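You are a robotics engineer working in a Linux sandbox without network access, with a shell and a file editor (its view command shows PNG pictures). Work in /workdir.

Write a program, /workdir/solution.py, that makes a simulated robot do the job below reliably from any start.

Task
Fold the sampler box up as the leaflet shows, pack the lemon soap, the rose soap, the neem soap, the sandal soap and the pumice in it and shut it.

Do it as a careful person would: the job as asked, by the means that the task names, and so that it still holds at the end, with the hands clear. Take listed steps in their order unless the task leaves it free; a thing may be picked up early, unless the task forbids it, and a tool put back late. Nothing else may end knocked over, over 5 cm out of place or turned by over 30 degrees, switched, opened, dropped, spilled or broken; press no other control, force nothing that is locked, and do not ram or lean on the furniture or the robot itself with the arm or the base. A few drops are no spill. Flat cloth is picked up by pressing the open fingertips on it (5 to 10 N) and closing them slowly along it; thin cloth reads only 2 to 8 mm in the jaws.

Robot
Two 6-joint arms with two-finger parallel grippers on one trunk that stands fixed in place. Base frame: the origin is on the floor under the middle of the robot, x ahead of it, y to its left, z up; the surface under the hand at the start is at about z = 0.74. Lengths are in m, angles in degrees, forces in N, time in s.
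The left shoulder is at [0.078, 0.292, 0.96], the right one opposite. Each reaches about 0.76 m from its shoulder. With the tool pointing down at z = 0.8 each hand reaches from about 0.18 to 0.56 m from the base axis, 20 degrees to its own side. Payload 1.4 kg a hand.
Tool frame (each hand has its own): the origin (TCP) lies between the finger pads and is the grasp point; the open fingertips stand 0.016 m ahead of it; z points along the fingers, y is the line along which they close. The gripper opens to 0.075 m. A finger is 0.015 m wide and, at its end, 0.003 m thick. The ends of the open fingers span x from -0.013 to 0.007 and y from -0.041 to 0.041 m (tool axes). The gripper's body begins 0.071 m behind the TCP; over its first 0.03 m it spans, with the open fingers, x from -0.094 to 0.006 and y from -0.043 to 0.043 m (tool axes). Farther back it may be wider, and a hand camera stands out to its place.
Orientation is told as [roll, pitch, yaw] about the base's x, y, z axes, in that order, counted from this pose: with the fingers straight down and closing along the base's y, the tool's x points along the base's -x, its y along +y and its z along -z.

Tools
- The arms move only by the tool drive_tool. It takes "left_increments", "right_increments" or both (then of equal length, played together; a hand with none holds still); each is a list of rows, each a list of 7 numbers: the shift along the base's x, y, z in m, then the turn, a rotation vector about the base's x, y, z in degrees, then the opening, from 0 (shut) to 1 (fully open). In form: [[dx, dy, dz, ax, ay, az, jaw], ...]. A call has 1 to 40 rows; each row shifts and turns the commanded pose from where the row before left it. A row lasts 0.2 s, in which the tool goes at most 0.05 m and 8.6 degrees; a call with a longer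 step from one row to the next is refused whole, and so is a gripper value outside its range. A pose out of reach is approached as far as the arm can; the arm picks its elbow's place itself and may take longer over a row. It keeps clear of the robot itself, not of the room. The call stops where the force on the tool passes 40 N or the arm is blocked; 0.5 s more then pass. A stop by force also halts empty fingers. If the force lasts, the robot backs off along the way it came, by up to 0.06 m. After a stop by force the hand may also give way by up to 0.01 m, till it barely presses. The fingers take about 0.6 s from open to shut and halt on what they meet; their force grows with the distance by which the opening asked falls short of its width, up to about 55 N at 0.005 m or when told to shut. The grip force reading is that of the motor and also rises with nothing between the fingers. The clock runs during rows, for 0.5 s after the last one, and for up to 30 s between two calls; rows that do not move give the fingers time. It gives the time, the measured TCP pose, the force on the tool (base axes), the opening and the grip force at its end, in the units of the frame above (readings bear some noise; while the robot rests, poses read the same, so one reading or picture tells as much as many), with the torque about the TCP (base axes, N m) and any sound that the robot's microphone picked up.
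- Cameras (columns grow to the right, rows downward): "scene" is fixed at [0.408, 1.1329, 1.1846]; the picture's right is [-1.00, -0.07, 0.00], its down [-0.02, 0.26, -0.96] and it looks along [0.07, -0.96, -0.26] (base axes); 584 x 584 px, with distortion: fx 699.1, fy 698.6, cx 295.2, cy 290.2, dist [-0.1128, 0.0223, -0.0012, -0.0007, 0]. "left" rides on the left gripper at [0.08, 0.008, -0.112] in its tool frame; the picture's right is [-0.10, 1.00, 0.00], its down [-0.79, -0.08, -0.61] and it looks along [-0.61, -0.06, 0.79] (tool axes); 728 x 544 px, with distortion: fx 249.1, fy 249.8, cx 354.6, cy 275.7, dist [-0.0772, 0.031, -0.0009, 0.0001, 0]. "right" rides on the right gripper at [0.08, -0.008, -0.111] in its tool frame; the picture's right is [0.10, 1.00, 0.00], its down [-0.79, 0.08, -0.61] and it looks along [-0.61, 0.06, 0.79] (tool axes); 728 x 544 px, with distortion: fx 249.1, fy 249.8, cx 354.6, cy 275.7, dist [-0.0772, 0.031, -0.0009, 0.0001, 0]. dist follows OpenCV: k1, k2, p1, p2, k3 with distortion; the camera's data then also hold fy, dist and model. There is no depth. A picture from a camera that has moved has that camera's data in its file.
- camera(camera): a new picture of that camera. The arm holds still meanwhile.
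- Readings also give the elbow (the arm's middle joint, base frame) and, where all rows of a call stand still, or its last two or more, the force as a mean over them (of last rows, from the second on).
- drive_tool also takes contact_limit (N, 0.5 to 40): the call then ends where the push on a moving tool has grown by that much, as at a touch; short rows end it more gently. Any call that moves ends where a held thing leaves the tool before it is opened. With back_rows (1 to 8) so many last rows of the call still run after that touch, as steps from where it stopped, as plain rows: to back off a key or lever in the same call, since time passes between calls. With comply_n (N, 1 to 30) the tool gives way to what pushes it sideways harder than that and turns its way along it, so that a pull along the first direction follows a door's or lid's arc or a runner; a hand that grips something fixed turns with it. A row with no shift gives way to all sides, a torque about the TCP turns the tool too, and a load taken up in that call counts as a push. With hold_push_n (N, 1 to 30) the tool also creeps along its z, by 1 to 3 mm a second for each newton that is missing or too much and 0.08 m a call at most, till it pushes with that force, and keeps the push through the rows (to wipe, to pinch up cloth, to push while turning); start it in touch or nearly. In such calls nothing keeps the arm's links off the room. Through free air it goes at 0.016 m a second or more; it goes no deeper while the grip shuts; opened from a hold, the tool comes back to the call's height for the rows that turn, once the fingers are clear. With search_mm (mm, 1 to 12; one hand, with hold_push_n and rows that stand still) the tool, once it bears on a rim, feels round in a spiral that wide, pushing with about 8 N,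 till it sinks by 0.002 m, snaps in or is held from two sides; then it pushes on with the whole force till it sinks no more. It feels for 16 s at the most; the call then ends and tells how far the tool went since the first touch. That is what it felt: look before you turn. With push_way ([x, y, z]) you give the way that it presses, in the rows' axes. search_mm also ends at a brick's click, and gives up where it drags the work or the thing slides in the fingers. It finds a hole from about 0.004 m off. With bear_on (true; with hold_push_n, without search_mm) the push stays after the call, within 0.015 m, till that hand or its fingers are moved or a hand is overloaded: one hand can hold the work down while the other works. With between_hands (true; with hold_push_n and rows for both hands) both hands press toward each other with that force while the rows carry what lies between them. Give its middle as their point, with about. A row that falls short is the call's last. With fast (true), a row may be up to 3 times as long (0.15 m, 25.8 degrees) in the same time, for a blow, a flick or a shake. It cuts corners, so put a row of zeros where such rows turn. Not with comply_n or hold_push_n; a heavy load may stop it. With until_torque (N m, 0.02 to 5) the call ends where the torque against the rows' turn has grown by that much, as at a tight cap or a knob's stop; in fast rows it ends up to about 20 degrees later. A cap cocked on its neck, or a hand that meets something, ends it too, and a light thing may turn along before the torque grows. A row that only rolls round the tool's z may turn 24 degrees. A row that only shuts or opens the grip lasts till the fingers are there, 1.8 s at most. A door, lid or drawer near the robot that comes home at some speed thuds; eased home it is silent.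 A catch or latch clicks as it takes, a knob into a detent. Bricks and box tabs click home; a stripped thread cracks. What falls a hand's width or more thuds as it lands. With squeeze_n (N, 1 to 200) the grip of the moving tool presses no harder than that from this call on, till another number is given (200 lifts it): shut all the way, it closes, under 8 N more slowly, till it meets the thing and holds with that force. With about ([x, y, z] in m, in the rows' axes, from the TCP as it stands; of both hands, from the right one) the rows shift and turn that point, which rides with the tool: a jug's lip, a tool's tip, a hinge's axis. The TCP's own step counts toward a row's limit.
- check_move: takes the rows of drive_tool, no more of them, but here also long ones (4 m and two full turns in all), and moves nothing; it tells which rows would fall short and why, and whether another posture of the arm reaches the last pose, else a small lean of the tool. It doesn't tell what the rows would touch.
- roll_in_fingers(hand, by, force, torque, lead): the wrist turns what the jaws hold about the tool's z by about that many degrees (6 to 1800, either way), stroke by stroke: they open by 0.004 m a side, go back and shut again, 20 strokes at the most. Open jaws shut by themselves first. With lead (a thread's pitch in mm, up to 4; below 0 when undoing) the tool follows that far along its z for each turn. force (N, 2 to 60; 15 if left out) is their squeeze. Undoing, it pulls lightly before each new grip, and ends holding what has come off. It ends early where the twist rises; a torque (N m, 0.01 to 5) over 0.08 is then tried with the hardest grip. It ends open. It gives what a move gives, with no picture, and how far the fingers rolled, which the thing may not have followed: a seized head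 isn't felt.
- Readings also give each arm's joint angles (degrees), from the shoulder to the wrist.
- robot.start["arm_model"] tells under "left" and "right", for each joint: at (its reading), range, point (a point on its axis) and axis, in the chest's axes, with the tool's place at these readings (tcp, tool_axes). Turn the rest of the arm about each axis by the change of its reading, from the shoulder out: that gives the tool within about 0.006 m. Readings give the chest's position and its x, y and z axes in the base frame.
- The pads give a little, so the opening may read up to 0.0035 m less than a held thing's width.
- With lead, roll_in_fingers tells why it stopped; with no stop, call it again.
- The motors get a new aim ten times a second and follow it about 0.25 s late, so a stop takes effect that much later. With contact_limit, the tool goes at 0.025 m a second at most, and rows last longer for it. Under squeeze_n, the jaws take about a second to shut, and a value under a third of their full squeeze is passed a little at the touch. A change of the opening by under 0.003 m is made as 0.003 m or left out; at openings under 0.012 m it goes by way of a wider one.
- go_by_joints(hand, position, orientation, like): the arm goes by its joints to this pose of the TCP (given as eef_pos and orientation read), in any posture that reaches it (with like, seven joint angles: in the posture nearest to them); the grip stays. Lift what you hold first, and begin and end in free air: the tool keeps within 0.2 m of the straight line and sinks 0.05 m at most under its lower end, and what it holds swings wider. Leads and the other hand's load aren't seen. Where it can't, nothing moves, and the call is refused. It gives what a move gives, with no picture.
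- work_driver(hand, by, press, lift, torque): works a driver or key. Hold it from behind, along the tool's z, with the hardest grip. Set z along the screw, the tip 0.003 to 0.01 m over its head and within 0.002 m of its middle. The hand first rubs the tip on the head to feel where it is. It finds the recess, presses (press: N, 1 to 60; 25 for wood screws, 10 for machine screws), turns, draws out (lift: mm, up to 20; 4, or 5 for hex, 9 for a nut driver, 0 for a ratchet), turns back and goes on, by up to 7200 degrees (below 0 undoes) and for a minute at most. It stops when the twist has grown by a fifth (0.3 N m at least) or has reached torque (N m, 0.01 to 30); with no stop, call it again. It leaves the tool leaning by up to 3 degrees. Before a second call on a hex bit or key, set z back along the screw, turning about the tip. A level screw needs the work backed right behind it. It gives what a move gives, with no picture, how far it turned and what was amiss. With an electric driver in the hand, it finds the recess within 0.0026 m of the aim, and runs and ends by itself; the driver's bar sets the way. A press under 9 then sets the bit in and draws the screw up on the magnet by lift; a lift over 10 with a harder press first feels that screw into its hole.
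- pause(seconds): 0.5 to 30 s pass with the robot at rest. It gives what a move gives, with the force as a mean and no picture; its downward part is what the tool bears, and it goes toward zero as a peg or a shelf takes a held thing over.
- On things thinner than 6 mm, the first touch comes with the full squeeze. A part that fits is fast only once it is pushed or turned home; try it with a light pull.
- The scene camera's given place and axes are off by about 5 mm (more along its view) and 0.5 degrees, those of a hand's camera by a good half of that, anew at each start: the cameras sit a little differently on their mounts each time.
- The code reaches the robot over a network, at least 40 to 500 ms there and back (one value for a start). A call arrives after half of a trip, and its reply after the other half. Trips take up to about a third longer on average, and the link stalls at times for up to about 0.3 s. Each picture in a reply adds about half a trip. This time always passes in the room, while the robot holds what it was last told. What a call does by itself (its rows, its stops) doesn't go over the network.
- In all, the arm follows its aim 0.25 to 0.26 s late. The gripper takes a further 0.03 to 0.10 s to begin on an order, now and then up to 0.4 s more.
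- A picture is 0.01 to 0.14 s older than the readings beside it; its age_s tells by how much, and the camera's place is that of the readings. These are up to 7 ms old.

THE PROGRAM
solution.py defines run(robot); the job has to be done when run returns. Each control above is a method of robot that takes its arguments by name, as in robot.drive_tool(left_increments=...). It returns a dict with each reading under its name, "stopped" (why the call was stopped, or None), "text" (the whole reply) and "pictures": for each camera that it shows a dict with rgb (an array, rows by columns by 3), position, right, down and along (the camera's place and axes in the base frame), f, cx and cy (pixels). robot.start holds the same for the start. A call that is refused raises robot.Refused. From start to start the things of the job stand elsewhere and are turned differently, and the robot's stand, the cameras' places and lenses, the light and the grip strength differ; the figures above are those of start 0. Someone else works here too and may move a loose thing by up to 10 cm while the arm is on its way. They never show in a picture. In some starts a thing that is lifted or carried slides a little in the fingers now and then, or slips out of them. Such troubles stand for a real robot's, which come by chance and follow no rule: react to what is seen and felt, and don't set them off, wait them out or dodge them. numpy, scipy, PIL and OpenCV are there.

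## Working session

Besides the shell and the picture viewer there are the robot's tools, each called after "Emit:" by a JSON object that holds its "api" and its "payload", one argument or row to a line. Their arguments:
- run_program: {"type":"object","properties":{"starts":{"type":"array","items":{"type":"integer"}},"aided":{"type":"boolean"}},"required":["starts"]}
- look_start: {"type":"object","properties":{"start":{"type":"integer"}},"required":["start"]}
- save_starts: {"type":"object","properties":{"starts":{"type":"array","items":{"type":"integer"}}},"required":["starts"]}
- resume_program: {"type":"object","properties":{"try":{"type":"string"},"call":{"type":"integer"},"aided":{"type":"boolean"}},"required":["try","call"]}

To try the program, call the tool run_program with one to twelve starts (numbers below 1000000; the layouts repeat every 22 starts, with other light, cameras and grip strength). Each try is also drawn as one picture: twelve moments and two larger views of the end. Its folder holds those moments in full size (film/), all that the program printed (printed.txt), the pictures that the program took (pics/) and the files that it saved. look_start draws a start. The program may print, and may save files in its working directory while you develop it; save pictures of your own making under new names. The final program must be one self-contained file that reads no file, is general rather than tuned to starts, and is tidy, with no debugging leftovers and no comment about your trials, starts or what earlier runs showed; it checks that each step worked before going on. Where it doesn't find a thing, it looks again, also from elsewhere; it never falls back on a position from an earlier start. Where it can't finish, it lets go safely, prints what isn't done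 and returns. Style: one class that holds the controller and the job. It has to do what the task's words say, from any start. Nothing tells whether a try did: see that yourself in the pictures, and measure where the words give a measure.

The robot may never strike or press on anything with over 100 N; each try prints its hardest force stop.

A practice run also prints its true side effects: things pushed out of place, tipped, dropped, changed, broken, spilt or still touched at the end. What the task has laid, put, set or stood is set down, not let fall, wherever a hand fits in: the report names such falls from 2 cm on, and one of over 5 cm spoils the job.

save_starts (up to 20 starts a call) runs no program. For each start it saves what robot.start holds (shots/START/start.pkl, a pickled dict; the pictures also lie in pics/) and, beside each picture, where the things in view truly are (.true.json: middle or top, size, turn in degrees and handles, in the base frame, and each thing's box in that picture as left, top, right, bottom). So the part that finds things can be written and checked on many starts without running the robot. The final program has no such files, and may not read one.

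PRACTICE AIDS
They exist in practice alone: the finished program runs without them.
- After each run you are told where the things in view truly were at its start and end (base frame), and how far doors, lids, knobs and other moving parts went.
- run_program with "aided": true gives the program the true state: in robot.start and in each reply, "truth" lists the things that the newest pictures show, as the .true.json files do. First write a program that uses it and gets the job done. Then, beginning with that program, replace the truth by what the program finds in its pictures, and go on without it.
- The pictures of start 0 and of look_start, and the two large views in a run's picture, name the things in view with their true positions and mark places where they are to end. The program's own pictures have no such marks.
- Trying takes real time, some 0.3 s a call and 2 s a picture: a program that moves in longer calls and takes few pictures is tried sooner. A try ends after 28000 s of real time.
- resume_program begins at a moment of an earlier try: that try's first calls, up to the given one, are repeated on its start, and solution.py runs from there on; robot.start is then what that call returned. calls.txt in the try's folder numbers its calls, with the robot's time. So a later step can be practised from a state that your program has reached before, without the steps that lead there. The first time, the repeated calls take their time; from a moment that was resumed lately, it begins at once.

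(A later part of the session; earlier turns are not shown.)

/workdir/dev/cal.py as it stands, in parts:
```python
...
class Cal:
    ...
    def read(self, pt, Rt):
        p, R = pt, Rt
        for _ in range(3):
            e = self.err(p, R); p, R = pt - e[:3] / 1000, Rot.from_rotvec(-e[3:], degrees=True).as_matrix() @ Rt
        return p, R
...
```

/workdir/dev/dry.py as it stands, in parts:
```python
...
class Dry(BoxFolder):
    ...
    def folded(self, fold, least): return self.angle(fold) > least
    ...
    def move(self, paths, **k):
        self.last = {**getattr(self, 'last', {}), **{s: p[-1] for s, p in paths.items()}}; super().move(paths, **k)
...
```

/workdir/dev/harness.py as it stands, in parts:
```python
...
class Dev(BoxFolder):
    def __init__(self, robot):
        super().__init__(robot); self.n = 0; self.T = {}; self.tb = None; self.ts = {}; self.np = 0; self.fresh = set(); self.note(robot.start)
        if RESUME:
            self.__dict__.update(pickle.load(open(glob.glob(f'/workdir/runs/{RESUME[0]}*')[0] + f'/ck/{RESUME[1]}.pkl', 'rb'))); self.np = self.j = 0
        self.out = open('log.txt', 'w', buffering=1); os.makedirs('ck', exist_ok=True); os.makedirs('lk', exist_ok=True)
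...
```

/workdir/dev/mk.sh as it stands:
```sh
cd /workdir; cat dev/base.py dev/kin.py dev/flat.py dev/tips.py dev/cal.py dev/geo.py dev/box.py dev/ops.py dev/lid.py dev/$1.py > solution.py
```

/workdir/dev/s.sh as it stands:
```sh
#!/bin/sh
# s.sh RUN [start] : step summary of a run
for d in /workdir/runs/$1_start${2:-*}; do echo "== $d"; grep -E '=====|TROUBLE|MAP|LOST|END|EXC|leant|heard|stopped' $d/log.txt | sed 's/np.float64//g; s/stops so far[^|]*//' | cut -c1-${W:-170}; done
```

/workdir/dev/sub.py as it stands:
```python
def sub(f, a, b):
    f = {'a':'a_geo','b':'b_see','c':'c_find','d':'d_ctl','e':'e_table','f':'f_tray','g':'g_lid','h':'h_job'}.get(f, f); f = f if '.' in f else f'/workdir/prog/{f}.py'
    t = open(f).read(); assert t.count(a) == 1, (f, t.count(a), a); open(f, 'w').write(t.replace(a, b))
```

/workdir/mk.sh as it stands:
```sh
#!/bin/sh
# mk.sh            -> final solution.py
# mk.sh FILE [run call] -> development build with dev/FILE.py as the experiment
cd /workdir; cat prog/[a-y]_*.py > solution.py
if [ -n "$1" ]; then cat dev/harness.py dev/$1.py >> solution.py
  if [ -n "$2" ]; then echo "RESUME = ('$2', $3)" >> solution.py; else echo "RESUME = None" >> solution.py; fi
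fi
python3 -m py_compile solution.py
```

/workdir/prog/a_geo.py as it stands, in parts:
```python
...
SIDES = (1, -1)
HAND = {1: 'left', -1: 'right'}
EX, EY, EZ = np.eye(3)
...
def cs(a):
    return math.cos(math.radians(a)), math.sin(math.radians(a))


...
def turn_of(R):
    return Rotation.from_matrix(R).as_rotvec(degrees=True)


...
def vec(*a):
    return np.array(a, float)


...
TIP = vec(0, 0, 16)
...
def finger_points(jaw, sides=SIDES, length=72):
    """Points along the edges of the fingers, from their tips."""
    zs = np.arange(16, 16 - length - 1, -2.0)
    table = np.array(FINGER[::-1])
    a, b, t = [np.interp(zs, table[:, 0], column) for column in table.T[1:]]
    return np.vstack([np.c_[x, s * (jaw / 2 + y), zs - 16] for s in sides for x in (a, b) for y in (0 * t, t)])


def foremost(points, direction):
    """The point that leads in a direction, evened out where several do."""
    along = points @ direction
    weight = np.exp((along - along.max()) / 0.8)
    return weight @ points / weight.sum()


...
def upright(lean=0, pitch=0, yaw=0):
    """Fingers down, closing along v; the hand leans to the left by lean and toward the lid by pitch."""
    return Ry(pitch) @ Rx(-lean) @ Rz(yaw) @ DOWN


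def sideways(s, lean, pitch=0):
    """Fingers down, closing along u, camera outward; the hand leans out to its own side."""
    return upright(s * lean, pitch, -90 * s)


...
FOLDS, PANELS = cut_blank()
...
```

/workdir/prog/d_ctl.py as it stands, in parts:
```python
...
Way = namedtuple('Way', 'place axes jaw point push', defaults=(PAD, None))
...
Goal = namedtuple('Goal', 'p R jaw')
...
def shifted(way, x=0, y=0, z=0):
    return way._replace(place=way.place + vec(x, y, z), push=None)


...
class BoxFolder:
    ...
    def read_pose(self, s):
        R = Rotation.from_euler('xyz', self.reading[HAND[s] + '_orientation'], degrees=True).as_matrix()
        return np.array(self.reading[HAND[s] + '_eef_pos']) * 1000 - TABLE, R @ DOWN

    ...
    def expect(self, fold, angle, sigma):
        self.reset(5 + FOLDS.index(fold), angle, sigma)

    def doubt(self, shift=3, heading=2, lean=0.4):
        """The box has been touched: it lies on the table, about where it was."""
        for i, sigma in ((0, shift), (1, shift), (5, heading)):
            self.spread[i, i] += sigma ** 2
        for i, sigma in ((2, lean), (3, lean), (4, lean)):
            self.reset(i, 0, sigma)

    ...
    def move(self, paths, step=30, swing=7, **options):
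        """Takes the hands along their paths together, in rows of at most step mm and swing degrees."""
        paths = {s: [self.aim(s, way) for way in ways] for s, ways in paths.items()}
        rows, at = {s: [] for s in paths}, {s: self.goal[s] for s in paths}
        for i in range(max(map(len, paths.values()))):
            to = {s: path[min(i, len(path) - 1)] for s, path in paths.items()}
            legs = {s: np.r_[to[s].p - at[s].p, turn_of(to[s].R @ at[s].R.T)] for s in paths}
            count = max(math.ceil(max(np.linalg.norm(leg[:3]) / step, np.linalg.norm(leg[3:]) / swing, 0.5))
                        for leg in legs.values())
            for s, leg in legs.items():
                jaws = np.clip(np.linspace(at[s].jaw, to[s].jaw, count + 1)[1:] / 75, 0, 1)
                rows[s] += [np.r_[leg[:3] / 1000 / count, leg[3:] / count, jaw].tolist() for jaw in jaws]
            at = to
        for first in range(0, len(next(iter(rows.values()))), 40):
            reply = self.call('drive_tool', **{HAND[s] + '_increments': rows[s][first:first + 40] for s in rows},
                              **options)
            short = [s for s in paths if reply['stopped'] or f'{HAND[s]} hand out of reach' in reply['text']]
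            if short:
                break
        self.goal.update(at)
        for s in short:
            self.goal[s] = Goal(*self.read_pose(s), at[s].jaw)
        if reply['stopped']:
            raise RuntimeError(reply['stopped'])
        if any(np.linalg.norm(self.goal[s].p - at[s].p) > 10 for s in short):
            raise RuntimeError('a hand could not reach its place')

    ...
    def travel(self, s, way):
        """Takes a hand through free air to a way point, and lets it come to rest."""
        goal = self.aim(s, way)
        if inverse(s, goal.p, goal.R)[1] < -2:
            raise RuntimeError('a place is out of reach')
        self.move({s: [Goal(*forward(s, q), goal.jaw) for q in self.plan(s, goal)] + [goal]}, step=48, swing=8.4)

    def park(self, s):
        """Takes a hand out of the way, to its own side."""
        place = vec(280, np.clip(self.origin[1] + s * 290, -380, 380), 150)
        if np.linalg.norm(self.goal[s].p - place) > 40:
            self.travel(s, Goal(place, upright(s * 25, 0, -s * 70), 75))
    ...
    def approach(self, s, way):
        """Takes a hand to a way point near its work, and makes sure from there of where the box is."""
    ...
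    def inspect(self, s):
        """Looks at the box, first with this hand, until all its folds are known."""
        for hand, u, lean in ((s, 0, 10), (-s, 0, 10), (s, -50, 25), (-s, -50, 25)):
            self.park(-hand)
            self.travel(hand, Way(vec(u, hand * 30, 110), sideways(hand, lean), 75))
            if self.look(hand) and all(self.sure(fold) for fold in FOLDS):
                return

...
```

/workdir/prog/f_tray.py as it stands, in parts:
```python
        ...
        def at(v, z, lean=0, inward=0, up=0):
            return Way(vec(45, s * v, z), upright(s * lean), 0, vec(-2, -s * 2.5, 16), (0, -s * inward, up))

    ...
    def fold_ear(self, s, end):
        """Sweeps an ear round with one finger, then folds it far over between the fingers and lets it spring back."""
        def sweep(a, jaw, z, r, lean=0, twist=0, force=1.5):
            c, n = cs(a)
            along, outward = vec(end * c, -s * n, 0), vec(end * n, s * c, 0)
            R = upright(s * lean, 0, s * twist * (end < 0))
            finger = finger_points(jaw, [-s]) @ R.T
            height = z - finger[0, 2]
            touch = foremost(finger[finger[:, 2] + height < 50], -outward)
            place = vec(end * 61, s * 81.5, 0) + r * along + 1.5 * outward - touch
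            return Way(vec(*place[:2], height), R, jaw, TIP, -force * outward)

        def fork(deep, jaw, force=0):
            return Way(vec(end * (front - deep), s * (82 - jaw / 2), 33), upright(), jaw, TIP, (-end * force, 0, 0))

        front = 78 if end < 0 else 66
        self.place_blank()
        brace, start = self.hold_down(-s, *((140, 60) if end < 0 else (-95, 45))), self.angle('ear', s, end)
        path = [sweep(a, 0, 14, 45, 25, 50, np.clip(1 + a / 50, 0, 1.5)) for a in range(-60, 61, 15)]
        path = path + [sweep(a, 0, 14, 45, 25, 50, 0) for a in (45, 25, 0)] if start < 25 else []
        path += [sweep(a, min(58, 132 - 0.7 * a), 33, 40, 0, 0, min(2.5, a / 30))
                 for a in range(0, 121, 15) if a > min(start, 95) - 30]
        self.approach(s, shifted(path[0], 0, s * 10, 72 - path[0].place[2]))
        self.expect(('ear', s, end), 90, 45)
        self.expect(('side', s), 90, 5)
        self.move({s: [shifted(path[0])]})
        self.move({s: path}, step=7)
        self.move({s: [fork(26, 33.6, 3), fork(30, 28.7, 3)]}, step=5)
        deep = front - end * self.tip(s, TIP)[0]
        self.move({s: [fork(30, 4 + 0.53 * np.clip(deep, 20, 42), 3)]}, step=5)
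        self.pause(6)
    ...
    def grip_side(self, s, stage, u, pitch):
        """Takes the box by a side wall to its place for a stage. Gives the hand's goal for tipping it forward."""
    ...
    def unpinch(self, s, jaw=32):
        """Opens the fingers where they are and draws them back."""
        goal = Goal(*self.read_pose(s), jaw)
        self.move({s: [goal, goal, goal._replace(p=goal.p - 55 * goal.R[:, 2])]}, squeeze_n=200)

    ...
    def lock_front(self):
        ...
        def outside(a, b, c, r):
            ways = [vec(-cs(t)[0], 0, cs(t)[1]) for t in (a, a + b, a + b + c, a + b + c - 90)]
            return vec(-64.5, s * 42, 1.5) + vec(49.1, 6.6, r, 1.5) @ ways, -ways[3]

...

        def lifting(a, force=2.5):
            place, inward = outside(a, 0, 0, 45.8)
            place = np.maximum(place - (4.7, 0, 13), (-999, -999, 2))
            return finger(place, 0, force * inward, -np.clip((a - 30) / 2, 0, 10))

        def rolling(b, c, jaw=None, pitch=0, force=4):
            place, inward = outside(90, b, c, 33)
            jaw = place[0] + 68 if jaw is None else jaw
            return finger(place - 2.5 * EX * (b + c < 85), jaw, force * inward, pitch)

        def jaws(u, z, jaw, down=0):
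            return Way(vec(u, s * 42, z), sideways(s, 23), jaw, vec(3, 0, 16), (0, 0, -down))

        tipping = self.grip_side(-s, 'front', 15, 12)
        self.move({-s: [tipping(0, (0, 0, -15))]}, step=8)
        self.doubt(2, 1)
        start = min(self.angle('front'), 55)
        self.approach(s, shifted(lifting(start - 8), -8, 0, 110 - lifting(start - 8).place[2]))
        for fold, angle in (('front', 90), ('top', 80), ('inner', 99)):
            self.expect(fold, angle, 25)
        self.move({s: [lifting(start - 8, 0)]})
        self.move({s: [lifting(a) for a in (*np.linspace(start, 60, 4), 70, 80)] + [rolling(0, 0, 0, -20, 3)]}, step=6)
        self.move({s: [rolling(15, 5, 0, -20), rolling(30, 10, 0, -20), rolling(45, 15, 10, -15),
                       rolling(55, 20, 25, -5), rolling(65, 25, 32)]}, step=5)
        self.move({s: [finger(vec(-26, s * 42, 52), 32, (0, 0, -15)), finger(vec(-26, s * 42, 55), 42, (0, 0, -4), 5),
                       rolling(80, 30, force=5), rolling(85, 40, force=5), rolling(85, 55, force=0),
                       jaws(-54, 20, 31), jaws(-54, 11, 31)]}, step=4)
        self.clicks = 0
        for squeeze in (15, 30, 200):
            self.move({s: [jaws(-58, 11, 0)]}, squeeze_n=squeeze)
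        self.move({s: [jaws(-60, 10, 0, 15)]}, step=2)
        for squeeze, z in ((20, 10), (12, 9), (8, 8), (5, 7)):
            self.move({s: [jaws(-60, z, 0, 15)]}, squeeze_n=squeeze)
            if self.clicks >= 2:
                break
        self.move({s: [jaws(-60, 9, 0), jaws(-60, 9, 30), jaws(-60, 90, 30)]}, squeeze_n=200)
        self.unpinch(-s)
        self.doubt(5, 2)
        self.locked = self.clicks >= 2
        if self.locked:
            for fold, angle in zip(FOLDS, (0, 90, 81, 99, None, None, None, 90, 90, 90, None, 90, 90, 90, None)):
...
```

```bash
cd /workdir
cat > /tmp/e.py <<'EOF'
exec(open('dev/sub.py').read())
t = open('prog/f_tray.py').read()
a, b = t.index('        def sweep(a, jaw'), t.index('        def fork(deep')
t = t[:a] + '''        def sweep(a):
            c, n = cs(a)
            along, outward = vec(end * c, -s * n, 0), vec(end * n, s * c, 0)
            low = np.clip((75 - a) / 45, 0, 1) * (end > 0)
            R, jaw = upright(s * 25 * low), np.clip(1.8 * a - 80, 0, min(58, 132 - 0.7 * a))
            finger = finger_points(jaw, [-s]) @ R.T
            height = 33 - 19 * low - finger[0, 2]
            touch = foremost(finger[finger[:, 2] + height < 50], -outward)
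            place = vec(end * 61, s * 81.5, 0) + (38 + 7 * low) * along + 1.5 * outward - touch
            return Way(vec(*place[:2], height), R, jaw, TIP, -np.clip(1 + a / 55, 0, 2.5) * outward)

''' + t[b:]
a, b = t.index('        path = [sweep(a, 0, 14'), t.index('        self.approach(s, shifted(path[0], 0, s * 10')
t = t[:a] + "        path = [sweep(a) for a in range(-60, 121, 15) if a > min(start, 95) - 30]\n" + t[b:]
a = t.index('        def lifting(a, force')
t = t[:a] + '''        def lifting(a, force=2.5):
            place, inward = outside(a, 0, 0, 45.8)
            place = np.maximum(place - (4.7, 0, 13), (-999, -999, 2))
            return finger(place, 0, force * inward, -np.clip((a - 30) / 2, 0, 10))

        def rolling(b, c, pitch, jaw=None, force=4, a=90):
            place, inward = outside(a, max(b, top), c, 33)
            place = place - 2.5 * EX * (b + c < 85)
            return finger(place, (place[0] + 67.5) / cs(pitch)[0] if jaw is None else jaw, force * inward, pitch)

        def jaws(u, z, jaw, down=0):
            return Way(vec(u, s * 42, z), sideways(s, 23), jaw, vec(3, 0, 16), (0, 0, -down))

        tipping = self.grip_side(-s, 'front', 15, 12)
        self.move({-s: [tipping(0, (0, 0, -15))]}, step=8)
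        self.doubt(2, 1)
        front, top = self.angle('front'), min(self.angle('top'), 40)
        if self.folded('front', 78):
            self.approach(s, jaws(-54, 100, 40))
        else:
            angles = min(front, 55) - 8, *np.linspace(min(front, 55), 60, 4), 70, 80
            path = [lifting(a) if top < 15 else rolling(0, 5, -20, 0, 2, a) for a in angles]
            self.approach(s, shifted(path[0], -8, 0, 110 - path[0].place[2]))
            for fold, angle, sigma in (('front', 55, 20), ('top', 35, 25), ('inner', 5, 4)):
                self.expect(fold, angle, sigma)
            self.move({s: [shifted(path[0])]})
            self.move({s: path[1:] + [rolling(0, 0, -20, 0, 3)]}, step=6)
            rows = (15, 5, -24, 0), (28, 9, -28, 30), (40, 12, -28, 62), (55, 17, -28, 62), (65, 20, -28)
            self.move({s: [rolling(*row) for row in rows]}, step=4)
            self.move({s: [rolling(80, 25, -22, None, 5), rolling(85, 40, -12, None, 5), rolling(85, 55, 0, None, 0)]},
                      step=4, swing=4)
        for fold, angle, sigma in (('front', 85, 20), ('top', 72, 4), ('inner', 105, 4)):
            self.expect(fold, angle, sigma)
        self.move({s: [jaws(-54, 20, 31), jaws(-54, 11, 31)]}, step=6)
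        self.clicks = 0
        for squeeze in (15, 30, 200):
            self.move({s: [jaws(-58, 11, 0)]}, squeeze_n=squeeze)
        self.move({s: [jaws(-60, 10, 0, 15)]}, step=2)
        for squeeze, z in ((20, 10), (12, 9), (8, 8), (5, 7)):
            self.move({s: [jaws(-60, z, 0, 15)]}, squeeze_n=squeeze)
            if self.clicks >= 2:
                break
        self.locked = self.clicks > 0
        if self.locked:
            for fold, angle in zip(FOLDS, (0, 90, 81, 99, None, None, None, 90, 90, 90, None, 90, 90, 90, None)):
                if angle:
                    self.expect(fold, angle, 1.5)
        self.move({s: [jaws(-60, 9, 0), jaws(-60, 9, 30), jaws(-60, 90, 30)]}, squeeze_n=200)
        self.unpinch(-s)
        self.doubt(5, 2)
        self.inspect(s)
'''
open('prog/f_tray.py', 'w').write(t)
sub('d', '''            short = [s for s in paths if reply['stopped'] or f'{HAND[s]} hand out of reach' in reply['text']]
''', '''            short = [s for s in SIDES if reply['stopped'] or f'{HAND[s]} hand out of reach' in reply['text']]
''')
sub('d', '''            self.goal[s] = Goal(*self.read_pose(s), at[s].jaw)
        if reply['stopped']:
            raise RuntimeError(reply['stopped'])
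        if any(np.linalg.norm(self.goal[s].p - at[s].p) > 10 for s in short):
''', '''            self.goal[s] = Goal(*self.read_pose(s), self.goal[s].jaw)
        if 'left the tool' in (reply['stopped'] or ''):
            self.soaps.pop(self.held.pop(next(iter(paths)), None), None)
        if reply['stopped']:
            raise RuntimeError(reply['stopped'])
        if any(np.linalg.norm(self.goal[s].p - at[s].p) > 10 for s in short if s in at):
''')
sub('d', '''+ [goal]}, step=48, swing=8.4)
''', '''+ [goal]}, step=48, swing=8.4)
        p, R = self.read_pose(s)
        if np.linalg.norm(p - goal.p) > 5 or np.linalg.norm(turn_of(R @ goal.R.T)) > 3:
            self.goal[s] = Goal(p, R, goal.jaw)
            self.move({s: [goal]})
''')
EOF
python3 /tmp/e.py && python3 dev/dry.py 358,-65,0,tray 385,-35,0,tray 378,-45,0,tray 358,75,0,tray 378,-75,0,front 378,35,0,front 418,-35,0,front 398,85,0,front
sed -i 's/        if RESUME:$/        if RESUME and robot.start.get("clock", 0) > 5:/' dev/harness.py; grep -n "RESUME" dev/harness.py
python3 - <<'EOF'
import re,glob
# how far do free-air moves end from their goals?
EOF
```

```text
['358', '-65', '0', 'tray'] robot 245 s, cpu 2 s
  raise_side         arms 20@25:f/f
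  fold_ear           arms 40@30:J5/cam
['385', '-35', '0', 'tray'] robot 245 s, cpu 2 s
  raise_side         arms 20@25:f/f
  fold_ear           arms 43@30:J5/cam
['378', '-45', '0', 'tray'] robot 245 s, cpu 2 s
  raise_side         arms 20@25:f/f
  fold_ear           arms 42@30:J5/cam
['358', '75', '0', 'tray'] robot 245 s, cpu 2 s
  raise_side         arms 20@25:f/f
  fold_ear           arms 41@30:cam/J5
['378', '-75', '0', 'front'] robot 69 s, cpu 1 s
  lock_front         beam 11@36l  arms 41@44:body/body
['378', '35', '0', 'front'] robot 69 s, cpu 1 s
  lock_front         beam 11@36r  arms 41@44:body/body
['418', '-35', '0', 'front'] robot 70 s, cpu 1 s
  lock_front         arms 41@44:body/body
['398', '85', '0', 'front'] robot 70 s, cpu 1 s
  lock_front         arms 41@44:body/body
13:        if RESUME and robot.start.get("clock", 0) > 5:
14:            self.__dict__.update(pickle.load(open(glob.glob(f'/workdir/runs/{RESUME[0]}*')[0] + f'/ck/{RESUME[1]}.pkl', 'rb'))); self.np = self.j = 0
```

```bash
cd /workdir && n=$(grep -n "def lock_front" prog/f_tray.py | cut -d: -f1); sed -n "$((n+36))p" prog/f_tray.py; FINE=1 python3 dev/dry.py 378,-75,0,front | grep beam
```

```text
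            self.move({s: [shifted(path[0])]})
  lock_front 1 36    beam 11@36l
  lock_front 1 37    beam 14@37l
```

```bash
cd /workdir && cat dev/smoke.py | head -30; sh mk.sh x2
```

```text
"""runs solution.py against a kinematic stand-in that only has the start pictures: catches crashes, nothing else"""
import runpy, pickle, os, sys, numpy as np
from scipy.spatial.transform import Rotation as Ro
st = pickle.load(open(f'/workdir/shots/{sys.argv[1] if sys.argv[1:] else 20}/start.pkl', 'rb')); os.makedirs('/tmp/smoke', exist_ok=True); os.chdir('/tmp/smoke')
class R:
    Refused = KeyError; start = st; r = {**st, 'text': '', 'stopped': None}
    def camera(s, camera): return {**s.r, 'pictures': {camera: st['pictures'][camera]}}
    def pause(s, seconds): return s.r
    def drive_tool(s, **k):
        s.r = dict(s.r)
        for h in ('left', 'right'):
            for w in k.get(h + '_increments', []):
                assert np.linalg.norm(w[:3]) <= 0.05 and np.linalg.norm(w[3:6]) <= 8.6
                s.r[h + '_eef_pos'] = list(np.add(s.r[h + '_eef_pos'], w[:3])); s.r[h + '_gripper_width'] = max(0.003, w[6] * 0.075)
                s.r[h + '_orientation'] = list((Ro.from_rotvec(w[3:6], degrees=True) * Ro.from_euler('xyz', s.r[h + '_orientation'], degrees=True)).as_euler('xyz', degrees=True))
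        return s.r
runpy.run_path('/workdir/solution.py')['run'](R())
```

Emit:
{"api": "run_program", "payload": {
  "starts": [12,5,11,13],
  "aided": true
}}

```text
start 12: the program ran to its end; ended at 400 s after 166 calls; force stops 0; side effects: none; picture: runs/086_start12/film.png
truly, at the start (base frame, m): sampler box middle [0.403, -0.018, 0.741], turned -102.0 degrees; lemon soap middle [0.341, 0.193, 0.749], turned 100.0 degrees; sampler box inside top [0.405, -0.018, 0.743], turned -102.0 degrees; rose soap middle [0.663, -0.262, 0.749], turned 171.0 degrees; neem soap middle [0.545, 0.215, 0.749], turned 34.0 degrees; sandal soap middle [0.393, -0.246, 0.749], turned 97.0 degrees; pumice middle [0.464, 0.2, 0.749], turned -48.0 degrees; red tray middle [0.402, -0.48, 0.754], turned -90.0 degrees; bristle head middle [0.565, -0.425, 0.758], turned -90.0 degrees; drip dish middle [0.575, -0.53, 0.756], turned -90.0 degrees; sampler box right front ear middle [0.293, -0.103, 0.741], turned to -0.0 degrees (shut 90.0, open 0.0); sampler box left front ear middle [0.336, 0.105, 0.741], turned to -0.0 degrees (shut 90.0, open 0.0); sampler box right side middle [0.382, -0.121, 0.741], turned to -0.0 degrees (shut 90.0, open 0.0)
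truly, at the end (base frame, m): sampler box middle [0.384, -0.066, 0.742], turned -83.0 degrees; lemon soap middle [0.341, 0.193, 0.749], turned 100.0 degrees; sampler box inside top [0.385, -0.066, 0.743], turned -83.0 degrees; rose soap middle [0.663, -0.262, 0.749], turned 171.0 degrees; neem soap middle [0.545, 0.215, 0.749], turned 34.0 degrees; sandal soap middle [0.393, -0.246, 0.749], turned 97.0 degrees; pumice middle [0.464, 0.2, 0.749], turned -48.0 degrees; red tray middle [0.402, -0.48, 0.754], turned -90.0 degrees; sampler box right front ear middle [0.312, -0.133, 0.765], turned to 51.4 degrees (shut 90.0, open 0.0); sampler box right side middle [0.393, -0.146, 0.766], turned to 92.0 degrees (shut 90.0, open 0.0); sampler box left side middle [0.374, 0.015, 0.766], turned to 90.3 degrees (shut 90.0, open 0.0); sampler box left front ear middle [0.315, -0.022, 0.766], turned to 86.9 degrees (shut 90.0, open 0.0); sampler box inner wall middle [0.24, -0.083, 0.742], turned to -0.0 degrees (shut 90.0, open 0.0); sampler box wall top middle [0.267, -0.08, 0.742], turned to 0.3 degrees (shut 90.0, open 0.0); sampler box front wall middle [0.295, -0.077, 0.742], turned to 0.0 degrees (shut 90.0, open 0.0); sampler box left back ear middle [0.437, -0.005, 0.766], turned to 91.5 degrees (shut 90.0, open 0.0)
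truly, parts that move: sampler box right front ear turns from 90 (shut) to 0 (open) degrees: -0 at the start, -61.1 to 89.1 on the way, 51.4 at the end; sampler box left front ear turns from 90 (shut) to 0 (open) degrees: -0 at the start, -50.1 to 148.8 on the way, 86.9 at the end; sampler box right side turns from 90 (shut) to 0 (open) degrees: -0 at the start, -0 to 155.4 on the way, 92 at the end; sampler box left side turns from 90 (shut) to 0 (open) degrees: -0 at the start, -0 to 152.3 on the way, 90.3 at the end; sampler box inner wall turns from 90 (shut) to 0 (open) degrees: -0 at the start, -0 to -0 on the way, -0 at the end; sampler box wall top turns from 90 (shut) to 0 (open) degrees: -0 at the start, -0 to 0.3 on the way, 0.3 at the end; sampler box front wall turns from 90 (shut) to 0 (open) degrees: -0 at the start, -0 to 0.4 on the way, 0 at the end; sampler box left back ear turns from 90 (shut) to 0 (open) degrees: 0 at the start, -50.1 to 154.9 on the way, 91.5 at the end
Trouble while trying to fold a right ear in: a place is out of reach
Not done: I could not fold a right ear in, nor what comes after that.

start 5: the program ran to its end; ended at 1235 s after 521 calls; force stops 0; side effects: none; picture: runs/086_start5/film.png
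truly, at the start (base frame, m): sampler box middle [0.314, -0.045, 0.741], turned -85.0 degrees; lemon soap middle [0.5, 0.256, 0.749], turned -23.0 degrees; sampler box inside top [0.315, -0.044, 0.743], turned -85.0 degrees; rose soap middle [0.33, -0.234, 0.749], turned -56.0 degrees; neem soap middle [0.275, 0.206, 0.749], turned -58.0 degrees; sandal soap middle [0.568, -0.26, 0.749], turned -25.0 degrees; pumice middle [0.38, 0.165, 0.749], turned -73.0 degrees; sampler box right back ear middle [0.411, -0.143, 0.741], turned to 0.0 degrees (shut 90.0, open 0.0); sampler box left side middle [0.305, 0.061, 0.741], turned to -0.0 degrees (shut 90.0, open 0.0); sampler box right side middle [0.322, -0.15, 0.741], turned to -0.0 degrees (shut 90.0, open 0.0); sampler box left back ear middle [0.393, 0.068, 0.741], turned to 0.0 degrees (shut 90.0, open 0.0); sampler box left front ear middle [0.215, 0.054, 0.741], turned to -0.0 degrees (shut 90.0, open 0.0); sampler box right lid wing middle [0.497, -0.125, 0.741], turned to 0.0 degrees (shut 90.0, open 0.0); sampler box back wall middle [0.403, -0.037, 0.741], turned to -0.0 degrees (shut 90.0, open 0.0); sampler box right front ear middle [0.232, -0.158, 0.741], turned to -0.0 degrees (shut 90.0, open 0.0); sampler box left lid wing middle [0.481, 0.065, 0.741], turned to 0.0 degrees (shut 90.0, open 0.0)
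truly, at the end (base frame, m): sampler box middle [0.35, -0.04, 0.741], turned -85.0 degrees; lemon soap middle [0.376, -0.036, 0.752], turned 5.0 degrees; sampler box inside top [0.351, -0.04, 0.743], turned -85.0 degrees; rose soap middle [0.328, -0.074, 0.752], turned -85.0 degrees; neem soap middle [0.377, 0.008, 0.752], turned 5.0 degrees; sandal soap middle [0.381, -0.082, 0.752], turned 5.0 degrees; pumice middle [0.32, -0.01, 0.752], turned -86.0 degrees; red tray middle [0.302, -0.48, 0.754], turned -90.0 degrees; bristle head middle [0.465, -0.425, 0.758], turned -90.0 degrees; sampler box left side middle [0.342, 0.041, 0.766], turned to 90.2 degrees (shut 90.0, open 0.0); sampler box right side middle [0.357, -0.12, 0.766], turned to 90.9 degrees (shut 90.0, open 0.0); sampler box left lid wing middle [0.477, 0.046, 0.826], turned to 101.3 degrees (shut 90.0, open 0.0); sampler box left back ear middle [0.406, 0.02, 0.766], turned to 88.8 degrees (shut 90.0, open 0.0); drain grid middle [0.535, -0.345, 0.748], turned -90.0 degrees; sampler box wall top middle [0.288, -0.046, 0.791], turned to 80.5 degrees (shut 90.0, open 0.0); sampler box right back ear middle [0.416, -0.087, 0.766], turned to 88.4 degrees (shut 90.0, open 0.0)
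truly, parts that move: sampler box right back ear turns from 90 (shut) to 0 (open) degrees: 0 at the start, -57.8 to 152.9 on the way, 88.4 at the end; sampler box left side turns from 90 (shut) to 0 (open) degrees: -0 at the start, -0 to 153.6 on the way, 90.2 at the end; sampler box right side turns from 90 (shut) to 0 (open) degrees: -0 at the start, -0 to 154.7 on the way, 90.9 at the end; sampler box left back ear turns from 90 (shut) to 0 (open) degrees: 0 at the start, -54.8 to 157 on the way, 88.8 at the end; sampler box left front ear turns from 90 (shut) to 0 (open) degrees: -0 at the start, -54.8 to 151.3 on the way, 89.6 at the end; sampler box right lid wing turns from 90 (shut) to 0 (open) degrees: 0 at the start, -0.2 to 172 on the way, 100.4 at the end; sampler box back wall turns from 90 (shut) to 0 (open) degrees: -0 at the start, -0.8 to 83.6 on the way, 32.9 at the end; sampler box right front ear turns from 90 (shut) to 0 (open) degrees: -0 at the start, -58.6 to 151.8 on the way, 89.6 at the end
Trouble while trying to pack the soaps and the pumice: the sandal soap has been moved
Trouble while trying to pack the soaps and the pumice: the sandal soap has been moved
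Not done: I could not shut the lid, nor what comes after that.

start 11: the program ran to its end; ended at 305 s after 111 calls; force stops 0; side effects: none; picture: runs/086_start11/film.png
truly, at the start (base frame, m): sampler box middle [0.367, -0.115, 0.741], turned 95.0 degrees; lemon soap middle [0.282, 0.071, 0.749], turned -44.0 degrees; sampler box inside top [0.366, -0.115, 0.743], turned 95.0 degrees; rose soap middle [0.293, -0.31, 0.749], turned 9.0 degrees; neem soap middle [0.266, 0.172, 0.749], turned 139.0 degrees; sandal soap middle [0.22, -0.306, 0.749], turned 170.0 degrees; pumice middle [0.379, 0.141, 0.749], turned -151.0 degrees; sampler box right back ear middle [0.269, -0.017, 0.741], turned to 0.0 degrees (shut 90.0, open 0.0); sampler box right side middle [0.358, -0.009, 0.741], turned to -0.0 degrees (shut 90.0, open 0.0); sampler box right lid wing middle [0.183, -0.036, 0.741], turned to 0.0 degrees (shut 90.0, open 0.0); sampler box left back ear middle [0.288, -0.228, 0.741], turned to 0.0 degrees (shut 90.0, open 0.0); sampler box back wall middle [0.278, -0.123, 0.741], turned to -0.0 degrees (shut 90.0, open 0.0); sampler box left side middle [0.377, -0.221, 0.741], turned to -0.0 degrees (shut 90.0, open 0.0); sampler box left lid wing middle [0.2, -0.226, 0.741], turned to 0.0 degrees (shut 90.0, open 0.0); sampler box right front ear middle [0.448, -0.001, 0.741], turned to -0.0 degrees (shut 90.0, open 0.0); sampler box lid middle [0.195, -0.131, 0.741], turned to -0.0 degrees (shut 90.0, open 0.0)
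truly, at the end (base frame, m): sampler box middle [0.367, -0.115, 0.741], turned 95.0 degrees; lemon soap middle [0.346, 0.21, 0.749], turned -1.0 degrees; sampler box inside top [0.366, -0.115, 0.743], turned 95.0 degrees; rose soap middle [0.286, -0.362, 0.749], turned 29.0 degrees; neem soap middle [0.266, 0.172, 0.749], turned 139.0 degrees; sandal soap middle [0.189, -0.311, 0.749], turned -164.0 degrees; pumice middle [0.379, 0.141, 0.749], turned -151.0 degrees; red tray middle [0.302, -0.53, 0.754], turned -90.0 degrees; sampler box left back ear middle [0.288, -0.228, 0.741], turned to 0.0 degrees (shut 90.0, open 0.0); sampler box left lid wing middle [0.2, -0.226, 0.741], turned to 0.0 degrees (shut 90.0, open 0.0); sampler box left side middle [0.377, -0.221, 0.741], turned to -0.0 degrees (shut 90.0, open 0.0); bristle head middle [0.465, -0.475, 0.758], turned -90.0 degrees; sampler box right back ear middle [0.269, -0.017, 0.741], turned to 0.0 degrees (shut 90.0, open 0.0); sampler box right side middle [0.358, -0.009, 0.741], turned to -0.0 degrees (shut 90.0, open 0.0); sampler box right lid wing middle [0.183, -0.036, 0.741], turned to 0.0 degrees (shut 90.0, open 0.0); sampler box right front ear middle [0.448, -0.001, 0.741], turned to -0.0 degrees (shut 90.0, open 0.0)
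truly, parts that move: sampler box right back ear turns from 90 (shut) to 0 (open) degrees: 0 at the start, 0 to 0 on the way, 0 at the end; sampler box right side turns from 90 (shut) to 0 (open) degrees: -0 at the start, -0 to -0 on the way, -0 at the end; sampler box right lid wing turns from 90 (shut) to 0 (open) degrees: 0 at the start, 0 to 0 on the way, 0 at the end; sampler box left back ear turns from 90 (shut) to 0 (open) degrees: 0 at the start, 0 to 0 on the way, 0 at the end; sampler box back wall turns from 90 (shut) to 0 (open) degrees: -0 at the start, -0 to -0 on the way, -0 at the end; sampler box left side turns from 90 (shut) to 0 (open) degrees: -0 at the start, -0 to -0 on the way, -0 at the end; sampler box left lid wing turns from 90 (shut) to 0 (open) degrees: 0 at the start, 0 to 0 on the way, 0 at the end; sampler box right front ear turns from 90 (shut) to 0 (open) degrees: -0 at the start, -0 to -0 on the way, -0 at the end
Trouble while trying to make room: the fingers missed the sandal soap
Trouble while trying to make room: the sandal soap has been moved
Trouble while trying to make room: a hand could not reach its place
Trouble while trying to make room: a hand could not reach its place
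Trouble while trying to make room: a hand could not reach its place
Trouble while trying to make room: a hand could not reach its place
Trouble while trying to make room: a hand could not reach its place
Trouble while trying to make room: a hand could not reach its place
Trouble while trying to make room: a hand could not reach its place
Trouble while trying to make room: a hand could not reach its place
Not done: I could not make room, nor what comes after that.

start 13: the program ran to its end; ended at 653 s after 263 calls; force stops 0; side effects: none; picture: runs/086_start13/film.png
truly, at the start (base frame, m): sampler box middle [0.439, 0.144, 0.741], turned -85.0 degrees; lemon soap middle [0.32, 0.323, 0.749], turned 29.0 degrees; sampler box inside top [0.441, 0.145, 0.743], turned -85.0 degrees; rose soap middle [0.293, -0.192, 0.749], turned 52.0 degrees; neem soap middle [0.453, 0.348, 0.749], turned -125.0 degrees; sandal soap middle [0.485, -0.145, 0.749], turned 99.0 degrees; pumice middle [0.592, 0.326, 0.749], turned -49.0 degrees; sampler box right front ear middle [0.358, 0.031, 0.741], turned to -0.0 degrees (shut 90.0, open 0.0); sampler box inner wall middle [0.295, 0.132, 0.741], turned to 0.0 degrees (shut 90.0, open 0.0); sampler box wall top middle [0.322, 0.135, 0.741], turned to -0.0 degrees (shut 90.0, open 0.0); sampler box right side middle [0.448, 0.039, 0.741], turned to -0.0 degrees (shut 90.0, open 0.0); sampler box front wall middle [0.35, 0.137, 0.741], turned to -0.0 degrees (shut 90.0, open 0.0); sampler box right back ear middle [0.536, 0.046, 0.741], turned to 0.0 degrees (shut 90.0, open 0.0); sampler box left front ear middle [0.34, 0.243, 0.741], turned to -0.0 degrees (shut 90.0, open 0.0); sampler box back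 wall middle [0.528, 0.152, 0.741], turned to -0.0 degrees (shut 90.0, open 0.0); sampler box left side middle [0.43, 0.25, 0.741], turned to -0.0 degrees (shut 90.0, open 0.0)
truly, at the end (base frame, m): sampler box middle [0.4, 0.056, 0.742], turned -90.0 degrees; lemon soap middle [0.32, 0.323, 0.749], turned 29.0 degrees; sampler box inside top [0.402, 0.056, 0.743], turned -90.0 degrees; rose soap middle [0.293, -0.192, 0.749], turned 52.0 degrees; neem soap middle [0.453, 0.348, 0.749], turned -125.0 degrees; sandal soap middle [0.485, -0.145, 0.749], turned 99.0 degrees; pumice middle [0.592, 0.326, 0.749], turned -49.0 degrees; red tray middle [0.352, -0.38, 0.754], turned -90.0 degrees; sampler box left side middle [0.401, 0.137, 0.766], turned to 91.1 degrees (shut 90.0, open 0.0); sampler box left front ear middle [0.345, 0.109, 0.765], turned to 100.5 degrees (shut 90.0, open 0.0); sampler box right side middle [0.4, -0.026, 0.766], turned to 89.0 degrees (shut 90.0, open 0.0); bristle head middle [0.515, -0.325, 0.758], turned -90.0 degrees; sampler box right front ear middle [0.344, 0.003, 0.767], turned to 99.8 degrees (shut 90.0, open 0.0); sampler box wall top middle [0.297, 0.057, 0.773], turned to 78.7 degrees (shut 90.0, open 0.0); sampler box inner wall middle [0.319, 0.057, 0.763], turned to 99.2 degrees (shut 90.0, open 0.0); sampler box front wall middle [0.316, 0.057, 0.756], turned to 35.5 degrees (shut 90.0, open 0.0)
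truly, parts that move: sampler box right front ear turns from 90 (shut) to 0 (open) degrees: -0 at the start, -46.1 to 153.2 on the way, 99.8 at the end; sampler box inner wall turns from 90 (shut) to 0 (open) degrees: 0 at the start, 0 to 111 on the way, 99.2 at the end; sampler box wall top turns from 90 (shut) to 0 (open) degrees: -0 at the start, -0 to 97.3 on the way, 78.7 at the end; sampler box right side turns from 90 (shut) to 0 (open) degrees: -0 at the start, -0 to 151.2 on the way, 89 at the end; sampler box front wall turns from 90 (shut) to 0 (open) degrees: -0 at the start, -0.2 to 90.5 on the way, 35.5 at the end; sampler box right back ear turns from 90 (shut) to 0 (open) degrees: 0 at the start, -46.1 to 156.9 on the way, 92.3 at the end; sampler box left front ear turns from 90 (shut) to 0 (open) degrees: -0 at the start, -61.5 to 151.6 on the way, 100.5 at the end; sampler box back wall turns from 90 (shut) to 0 (open) degrees: -0 at the start, -0.8 to 0.4 on the way, 0 at the end
Not done: I could not lock the front wall, nor what comes after that.
```

```bash
cd /workdir; W=135 dev/s.sh 086 | sed 's/=====//'
```

```text
== /workdir/runs/086_start11
#0 t0  find the box [367,-115,-175 e+33,+115,+175.0]
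#27 t35 MAP near 166 left 261 y -55.0 [358, 378, 376] ['lemon soap', 'rose soap', 'sandal soap', 'pumice'] 5
#27 t35  make room [367,-115,-175 e+4,+9,+0.8]
#39 t58  make room [367,-115,-175 e+4,+9,+0.8]
#51 t77  make room [367,-115,-175 e+3,+9,+0.8]
#56 t91 TROUBLE RuntimeError('the fingers missed the sandal soap')
#59 t100  make room [367,-115,-175 e+3,+8,+0.6]
#61 t108 TROUBLE RuntimeError('the sandal soap has been moved')
#64 t118  make room [367,-115,-175 e+4,+6,+0.5]
#66 t130 TROUBLE RuntimeError('a hand could not reach its place')
#70 t144  make room [367,-115,-175 e+4,+5,+0.4]
#72 t156 TROUBLE RuntimeError('a hand could not reach its place')
#76 t168  make room [367,-115,-175 e+4,+5,+0.3]
#78 t181 TROUBLE RuntimeError('a hand could not reach its place')
#82 t194  make room [367,-115,-175 e+4,+5,+0.4]
#84 t206 TROUBLE RuntimeError('a hand could not reach its place')
#88 t218  make room [367,-115,-175 e+4,+5,+0.4]
#90 t230 TROUBLE RuntimeError('a hand could not reach its place')
#94 t242  make room [367,-115,-175 e+5,+5,+0.4]
#96 t254 TROUBLE RuntimeError('a hand could not reach its place')
#100 t266  make room [367,-115,-175 e+5,+4,+0.3]
#102 t278 TROUBLE RuntimeError('a hand could not reach its place')
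#106 t290  make room [367,-115,-175 e+4,+5,+0.5]
#107 t294 TROUBLE RuntimeError('a hand could not reach its place')
#111 t304 END [367,-115,-175 e+4,+5,+0.5]
== /workdir/runs/086_start12
#0 t0  find the box [403,-18,-12 e-3,+18,+12.0]
#27 t40 MAP near 261 left 302 y -45.0 [(367.70660032853334), 398, 378] [] 5
#27 t40  fold the left side up [403,-18,-12 e-2,+3,+0.3]
#59 t132  fold the right side up [378,-48,-3 e-1,+3,-0.4] sl90 fl-24 bl-24
#81 t199  fold a left ear in [378,-48,-3 e-1,+2,-0.2] sl90 fl-24 bl-24 sr92 fr-33 br-32
#99 t241  fold a right ear in [378,-48,-3 e-1,+1,-0.4] sl90 fl-24 bl92 sr92 fr-33 br-32
#117 t285  fold a left ear in [379,-49,-3 e-2,+2,-0.1] sl90 fl-24 bl92 sr90 fr-33 br90
#135 t327  fold a right ear in [379,-48,-3 e-1,+1,-0.5] sl91 fl87 bl92 sr90 fr-32 br90
#135 t327 TROUBLE RuntimeError('a place is out of reach')
#139 t335  fold a right ear in [379,-48,-3 e+0,+1,-0.4] sl91 fl87 bl92 sr90 fr-32 br90
#166 t400 END [384,-66,7 e-1,+3,-0.1] sl90 fl87 bl92 sr92 fr51 br90~
== /workdir/runs/086_start13
#0 t0  find the box [439,144,5 e-39,-144,-5.0]
#27 t44 MAP near 205 left 395 y 45.0 [358, 398, 378] [] 5
#27 t44  fold the left side up [439,144,5 e-6,-6,-0.5]
#59 t145  fold the right side up [376,54,-1 e-4,-7,-0.2] sl92 fl-33 bl-32
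#88 t229  fold a left ear in [363,54,0 e-5,-7,-0.4] sl90 fl-33 bl-32 sr89 fr-22 br-22
#106 t275  fold a right ear in [363,55,0 e-4,-7,-0.5] sl91 fl-33 bl92 sr89 fr-22 br-22
#124 t320  fold a left ear in [363,55,0 e-5,-8,-0.5] sl91 fl-33 bl92 sr90 fr-22 br93
#142 t366  fold a left ear in [372,68,-6 e-6,-8,+0.1] sl92 fl58 bl92 sr90 fr-22 br93
#168 t429  fold a right ear in [363,56,0 e-6,-7,-0.5] sl92 fl90(94) bl92 sr90 fr-22 br92
#186 t474  crease the front wall [363,56,-1 e-5,-7,+0.2] sl92 fl90 bl92 sr90 fr91 br92
#199 t510  lock the front wall [399,53,0 e-4,-9,-0.8] F21 sl90 fl89 bl92 sr90 fr90 br92
#228 t575  lock the front wall [402,54,0 e-4,-8,-0.6] F52(46) T55(72) I64(105) sl90 fl89 bl92 sr90 fr89 br92
#263 t653 END [400,56,0 e-3,-8,-0.6] F36 T79(74) I99(105) sl91 fl100(91) bl90~ sr89 fr100(89) br92~
== /workdir/runs/086_start5
#0 t0  find the box [314,-45,5 e+86,+45,-5.0]
#27 t43 MAP near 159 left 305 y -35.0 [358, 378, 376] [] 5
#27 t43  fold the left side up [314,-45,5 e-4,+5,-0.2]
#60 t146  fold the right side up [352,-38,-1 e-4,+4,-0.2] sl91 fl-28 bl-28
#89 t229  fold a left ear in [361,-43,0 e-5,+5,-0.1] sl91 fl-28 bl-28 sr92 fr-31 br-30
#107 t275  fold a right ear in [361,-42,0 e-4,+4,-0.0] sl91 fl-28 bl89 sr92 fr-31 br-30
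#125 t322  fold a left ear in [361,-43,0 e-4,+4,-0.3] sl91 fl-28 bl89 sr89 fr-31 br89
#143 t367  fold a left ear in [369,-29,-5 e-4,+4,-0.1] sl90 fl61 bl89 sr89 fr-31 br89
#169 t426  fold a right ear in [363,-39,1 e-5,+4,-0.1] sl91 fl88 bl89 sr89 fr-31 br89
#187 t472  fold a right ear in [373,-54,7 e-7,+5,+0.5] sl91 fl88 bl89 sr92 fr55 br88
#213 t535  crease the front wall [364,-43,-1 e-5,+4,+0.5] sl91 fl88 bl89 sr90 fr89 br88
#225 t568  lock the front wall [383,-40,0 e-3,+5,+0.1] F22 sl91 fl88 bl89 sr91 fr88 br88
#245 t616 lock_front:50 l@-60,37,10 w9.2 F-1,1,16 [386,-39,-2] F90 T81 I100 sl90 fl90 sr91 fr90 br88 !heard: click, click
#250 t627  fold the lid [385,-39,-2 e-3,+4,+0.6]
#340 t842  pack the soaps and the pumice [367,-43,-1 e-3,+4,+0.4] B40 L18 P58~ wl101 wr104~
#351 t866  pack the soaps and the pumice [367,-43,-1 e-2,+4,+0.5] B40 L18~ P58~ wl101~ wr104~
#366 t896  pack the soaps and the pumice [367,-43,-1 e-3,+3,+0.7] B40 L18~ P58~ wl101~ wr104
#381 t928  pack the soaps and the pumice [367,-43,-1 e-3,+2,+0.8] B40 L18 P58~ wl101~ wr104~
#392 t951  pack the soaps and the pumice [367,-42,-1 e-3,+1,+0.8] B40 L18 P58~ wl101 wr104~
#404 t978  pack the soaps and the pumice [367,-42,-1 e-3,+1,+0.8] B40 L18 P58 wl101~ wr103
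#415 t996  pack the soaps and the pumice [367,-42,-1 e-3,+1,+0.8] B40 L18 P58 wl101~ wr103
#426 t1015  pack the soaps and the pumice [367,-42,-1 e-3,+1,+0.8] B40 L18 P58~ wl101~ wr103
#428 t1020 TROUBLE RuntimeError('the sandal soap has been moved')
#431 t1028  pack the soaps and the pumice [367,-42,-1 e-4,+2,+0.8] B40 L18 P58~ wl101~ wr103
#433 t1036 TROUBLE RuntimeError('the sandal soap has been moved')
#436 t1045  pack the soaps and the pumice [367,-42,-1 e-4,+2,+0.8] B40 L18 P58~ wl101~ wr103
#443 t1062  shut the lid [367,-42,-1 e-4,+2,+0.8] B40~ L18 P58 wl101~ wr103
#482 t1149  shut the lid [349,-39,5 e-4,+1,-0.2] B33(88?) L14~(88?) P51~(85?) wl101~(101?) wr100(104?)
#521 t1234 END [350,-40,5 e-4,+1,+0.7] B33~(88?) L15~(88?) P51~(85?) wl101(101?) wr100~(104?)
```

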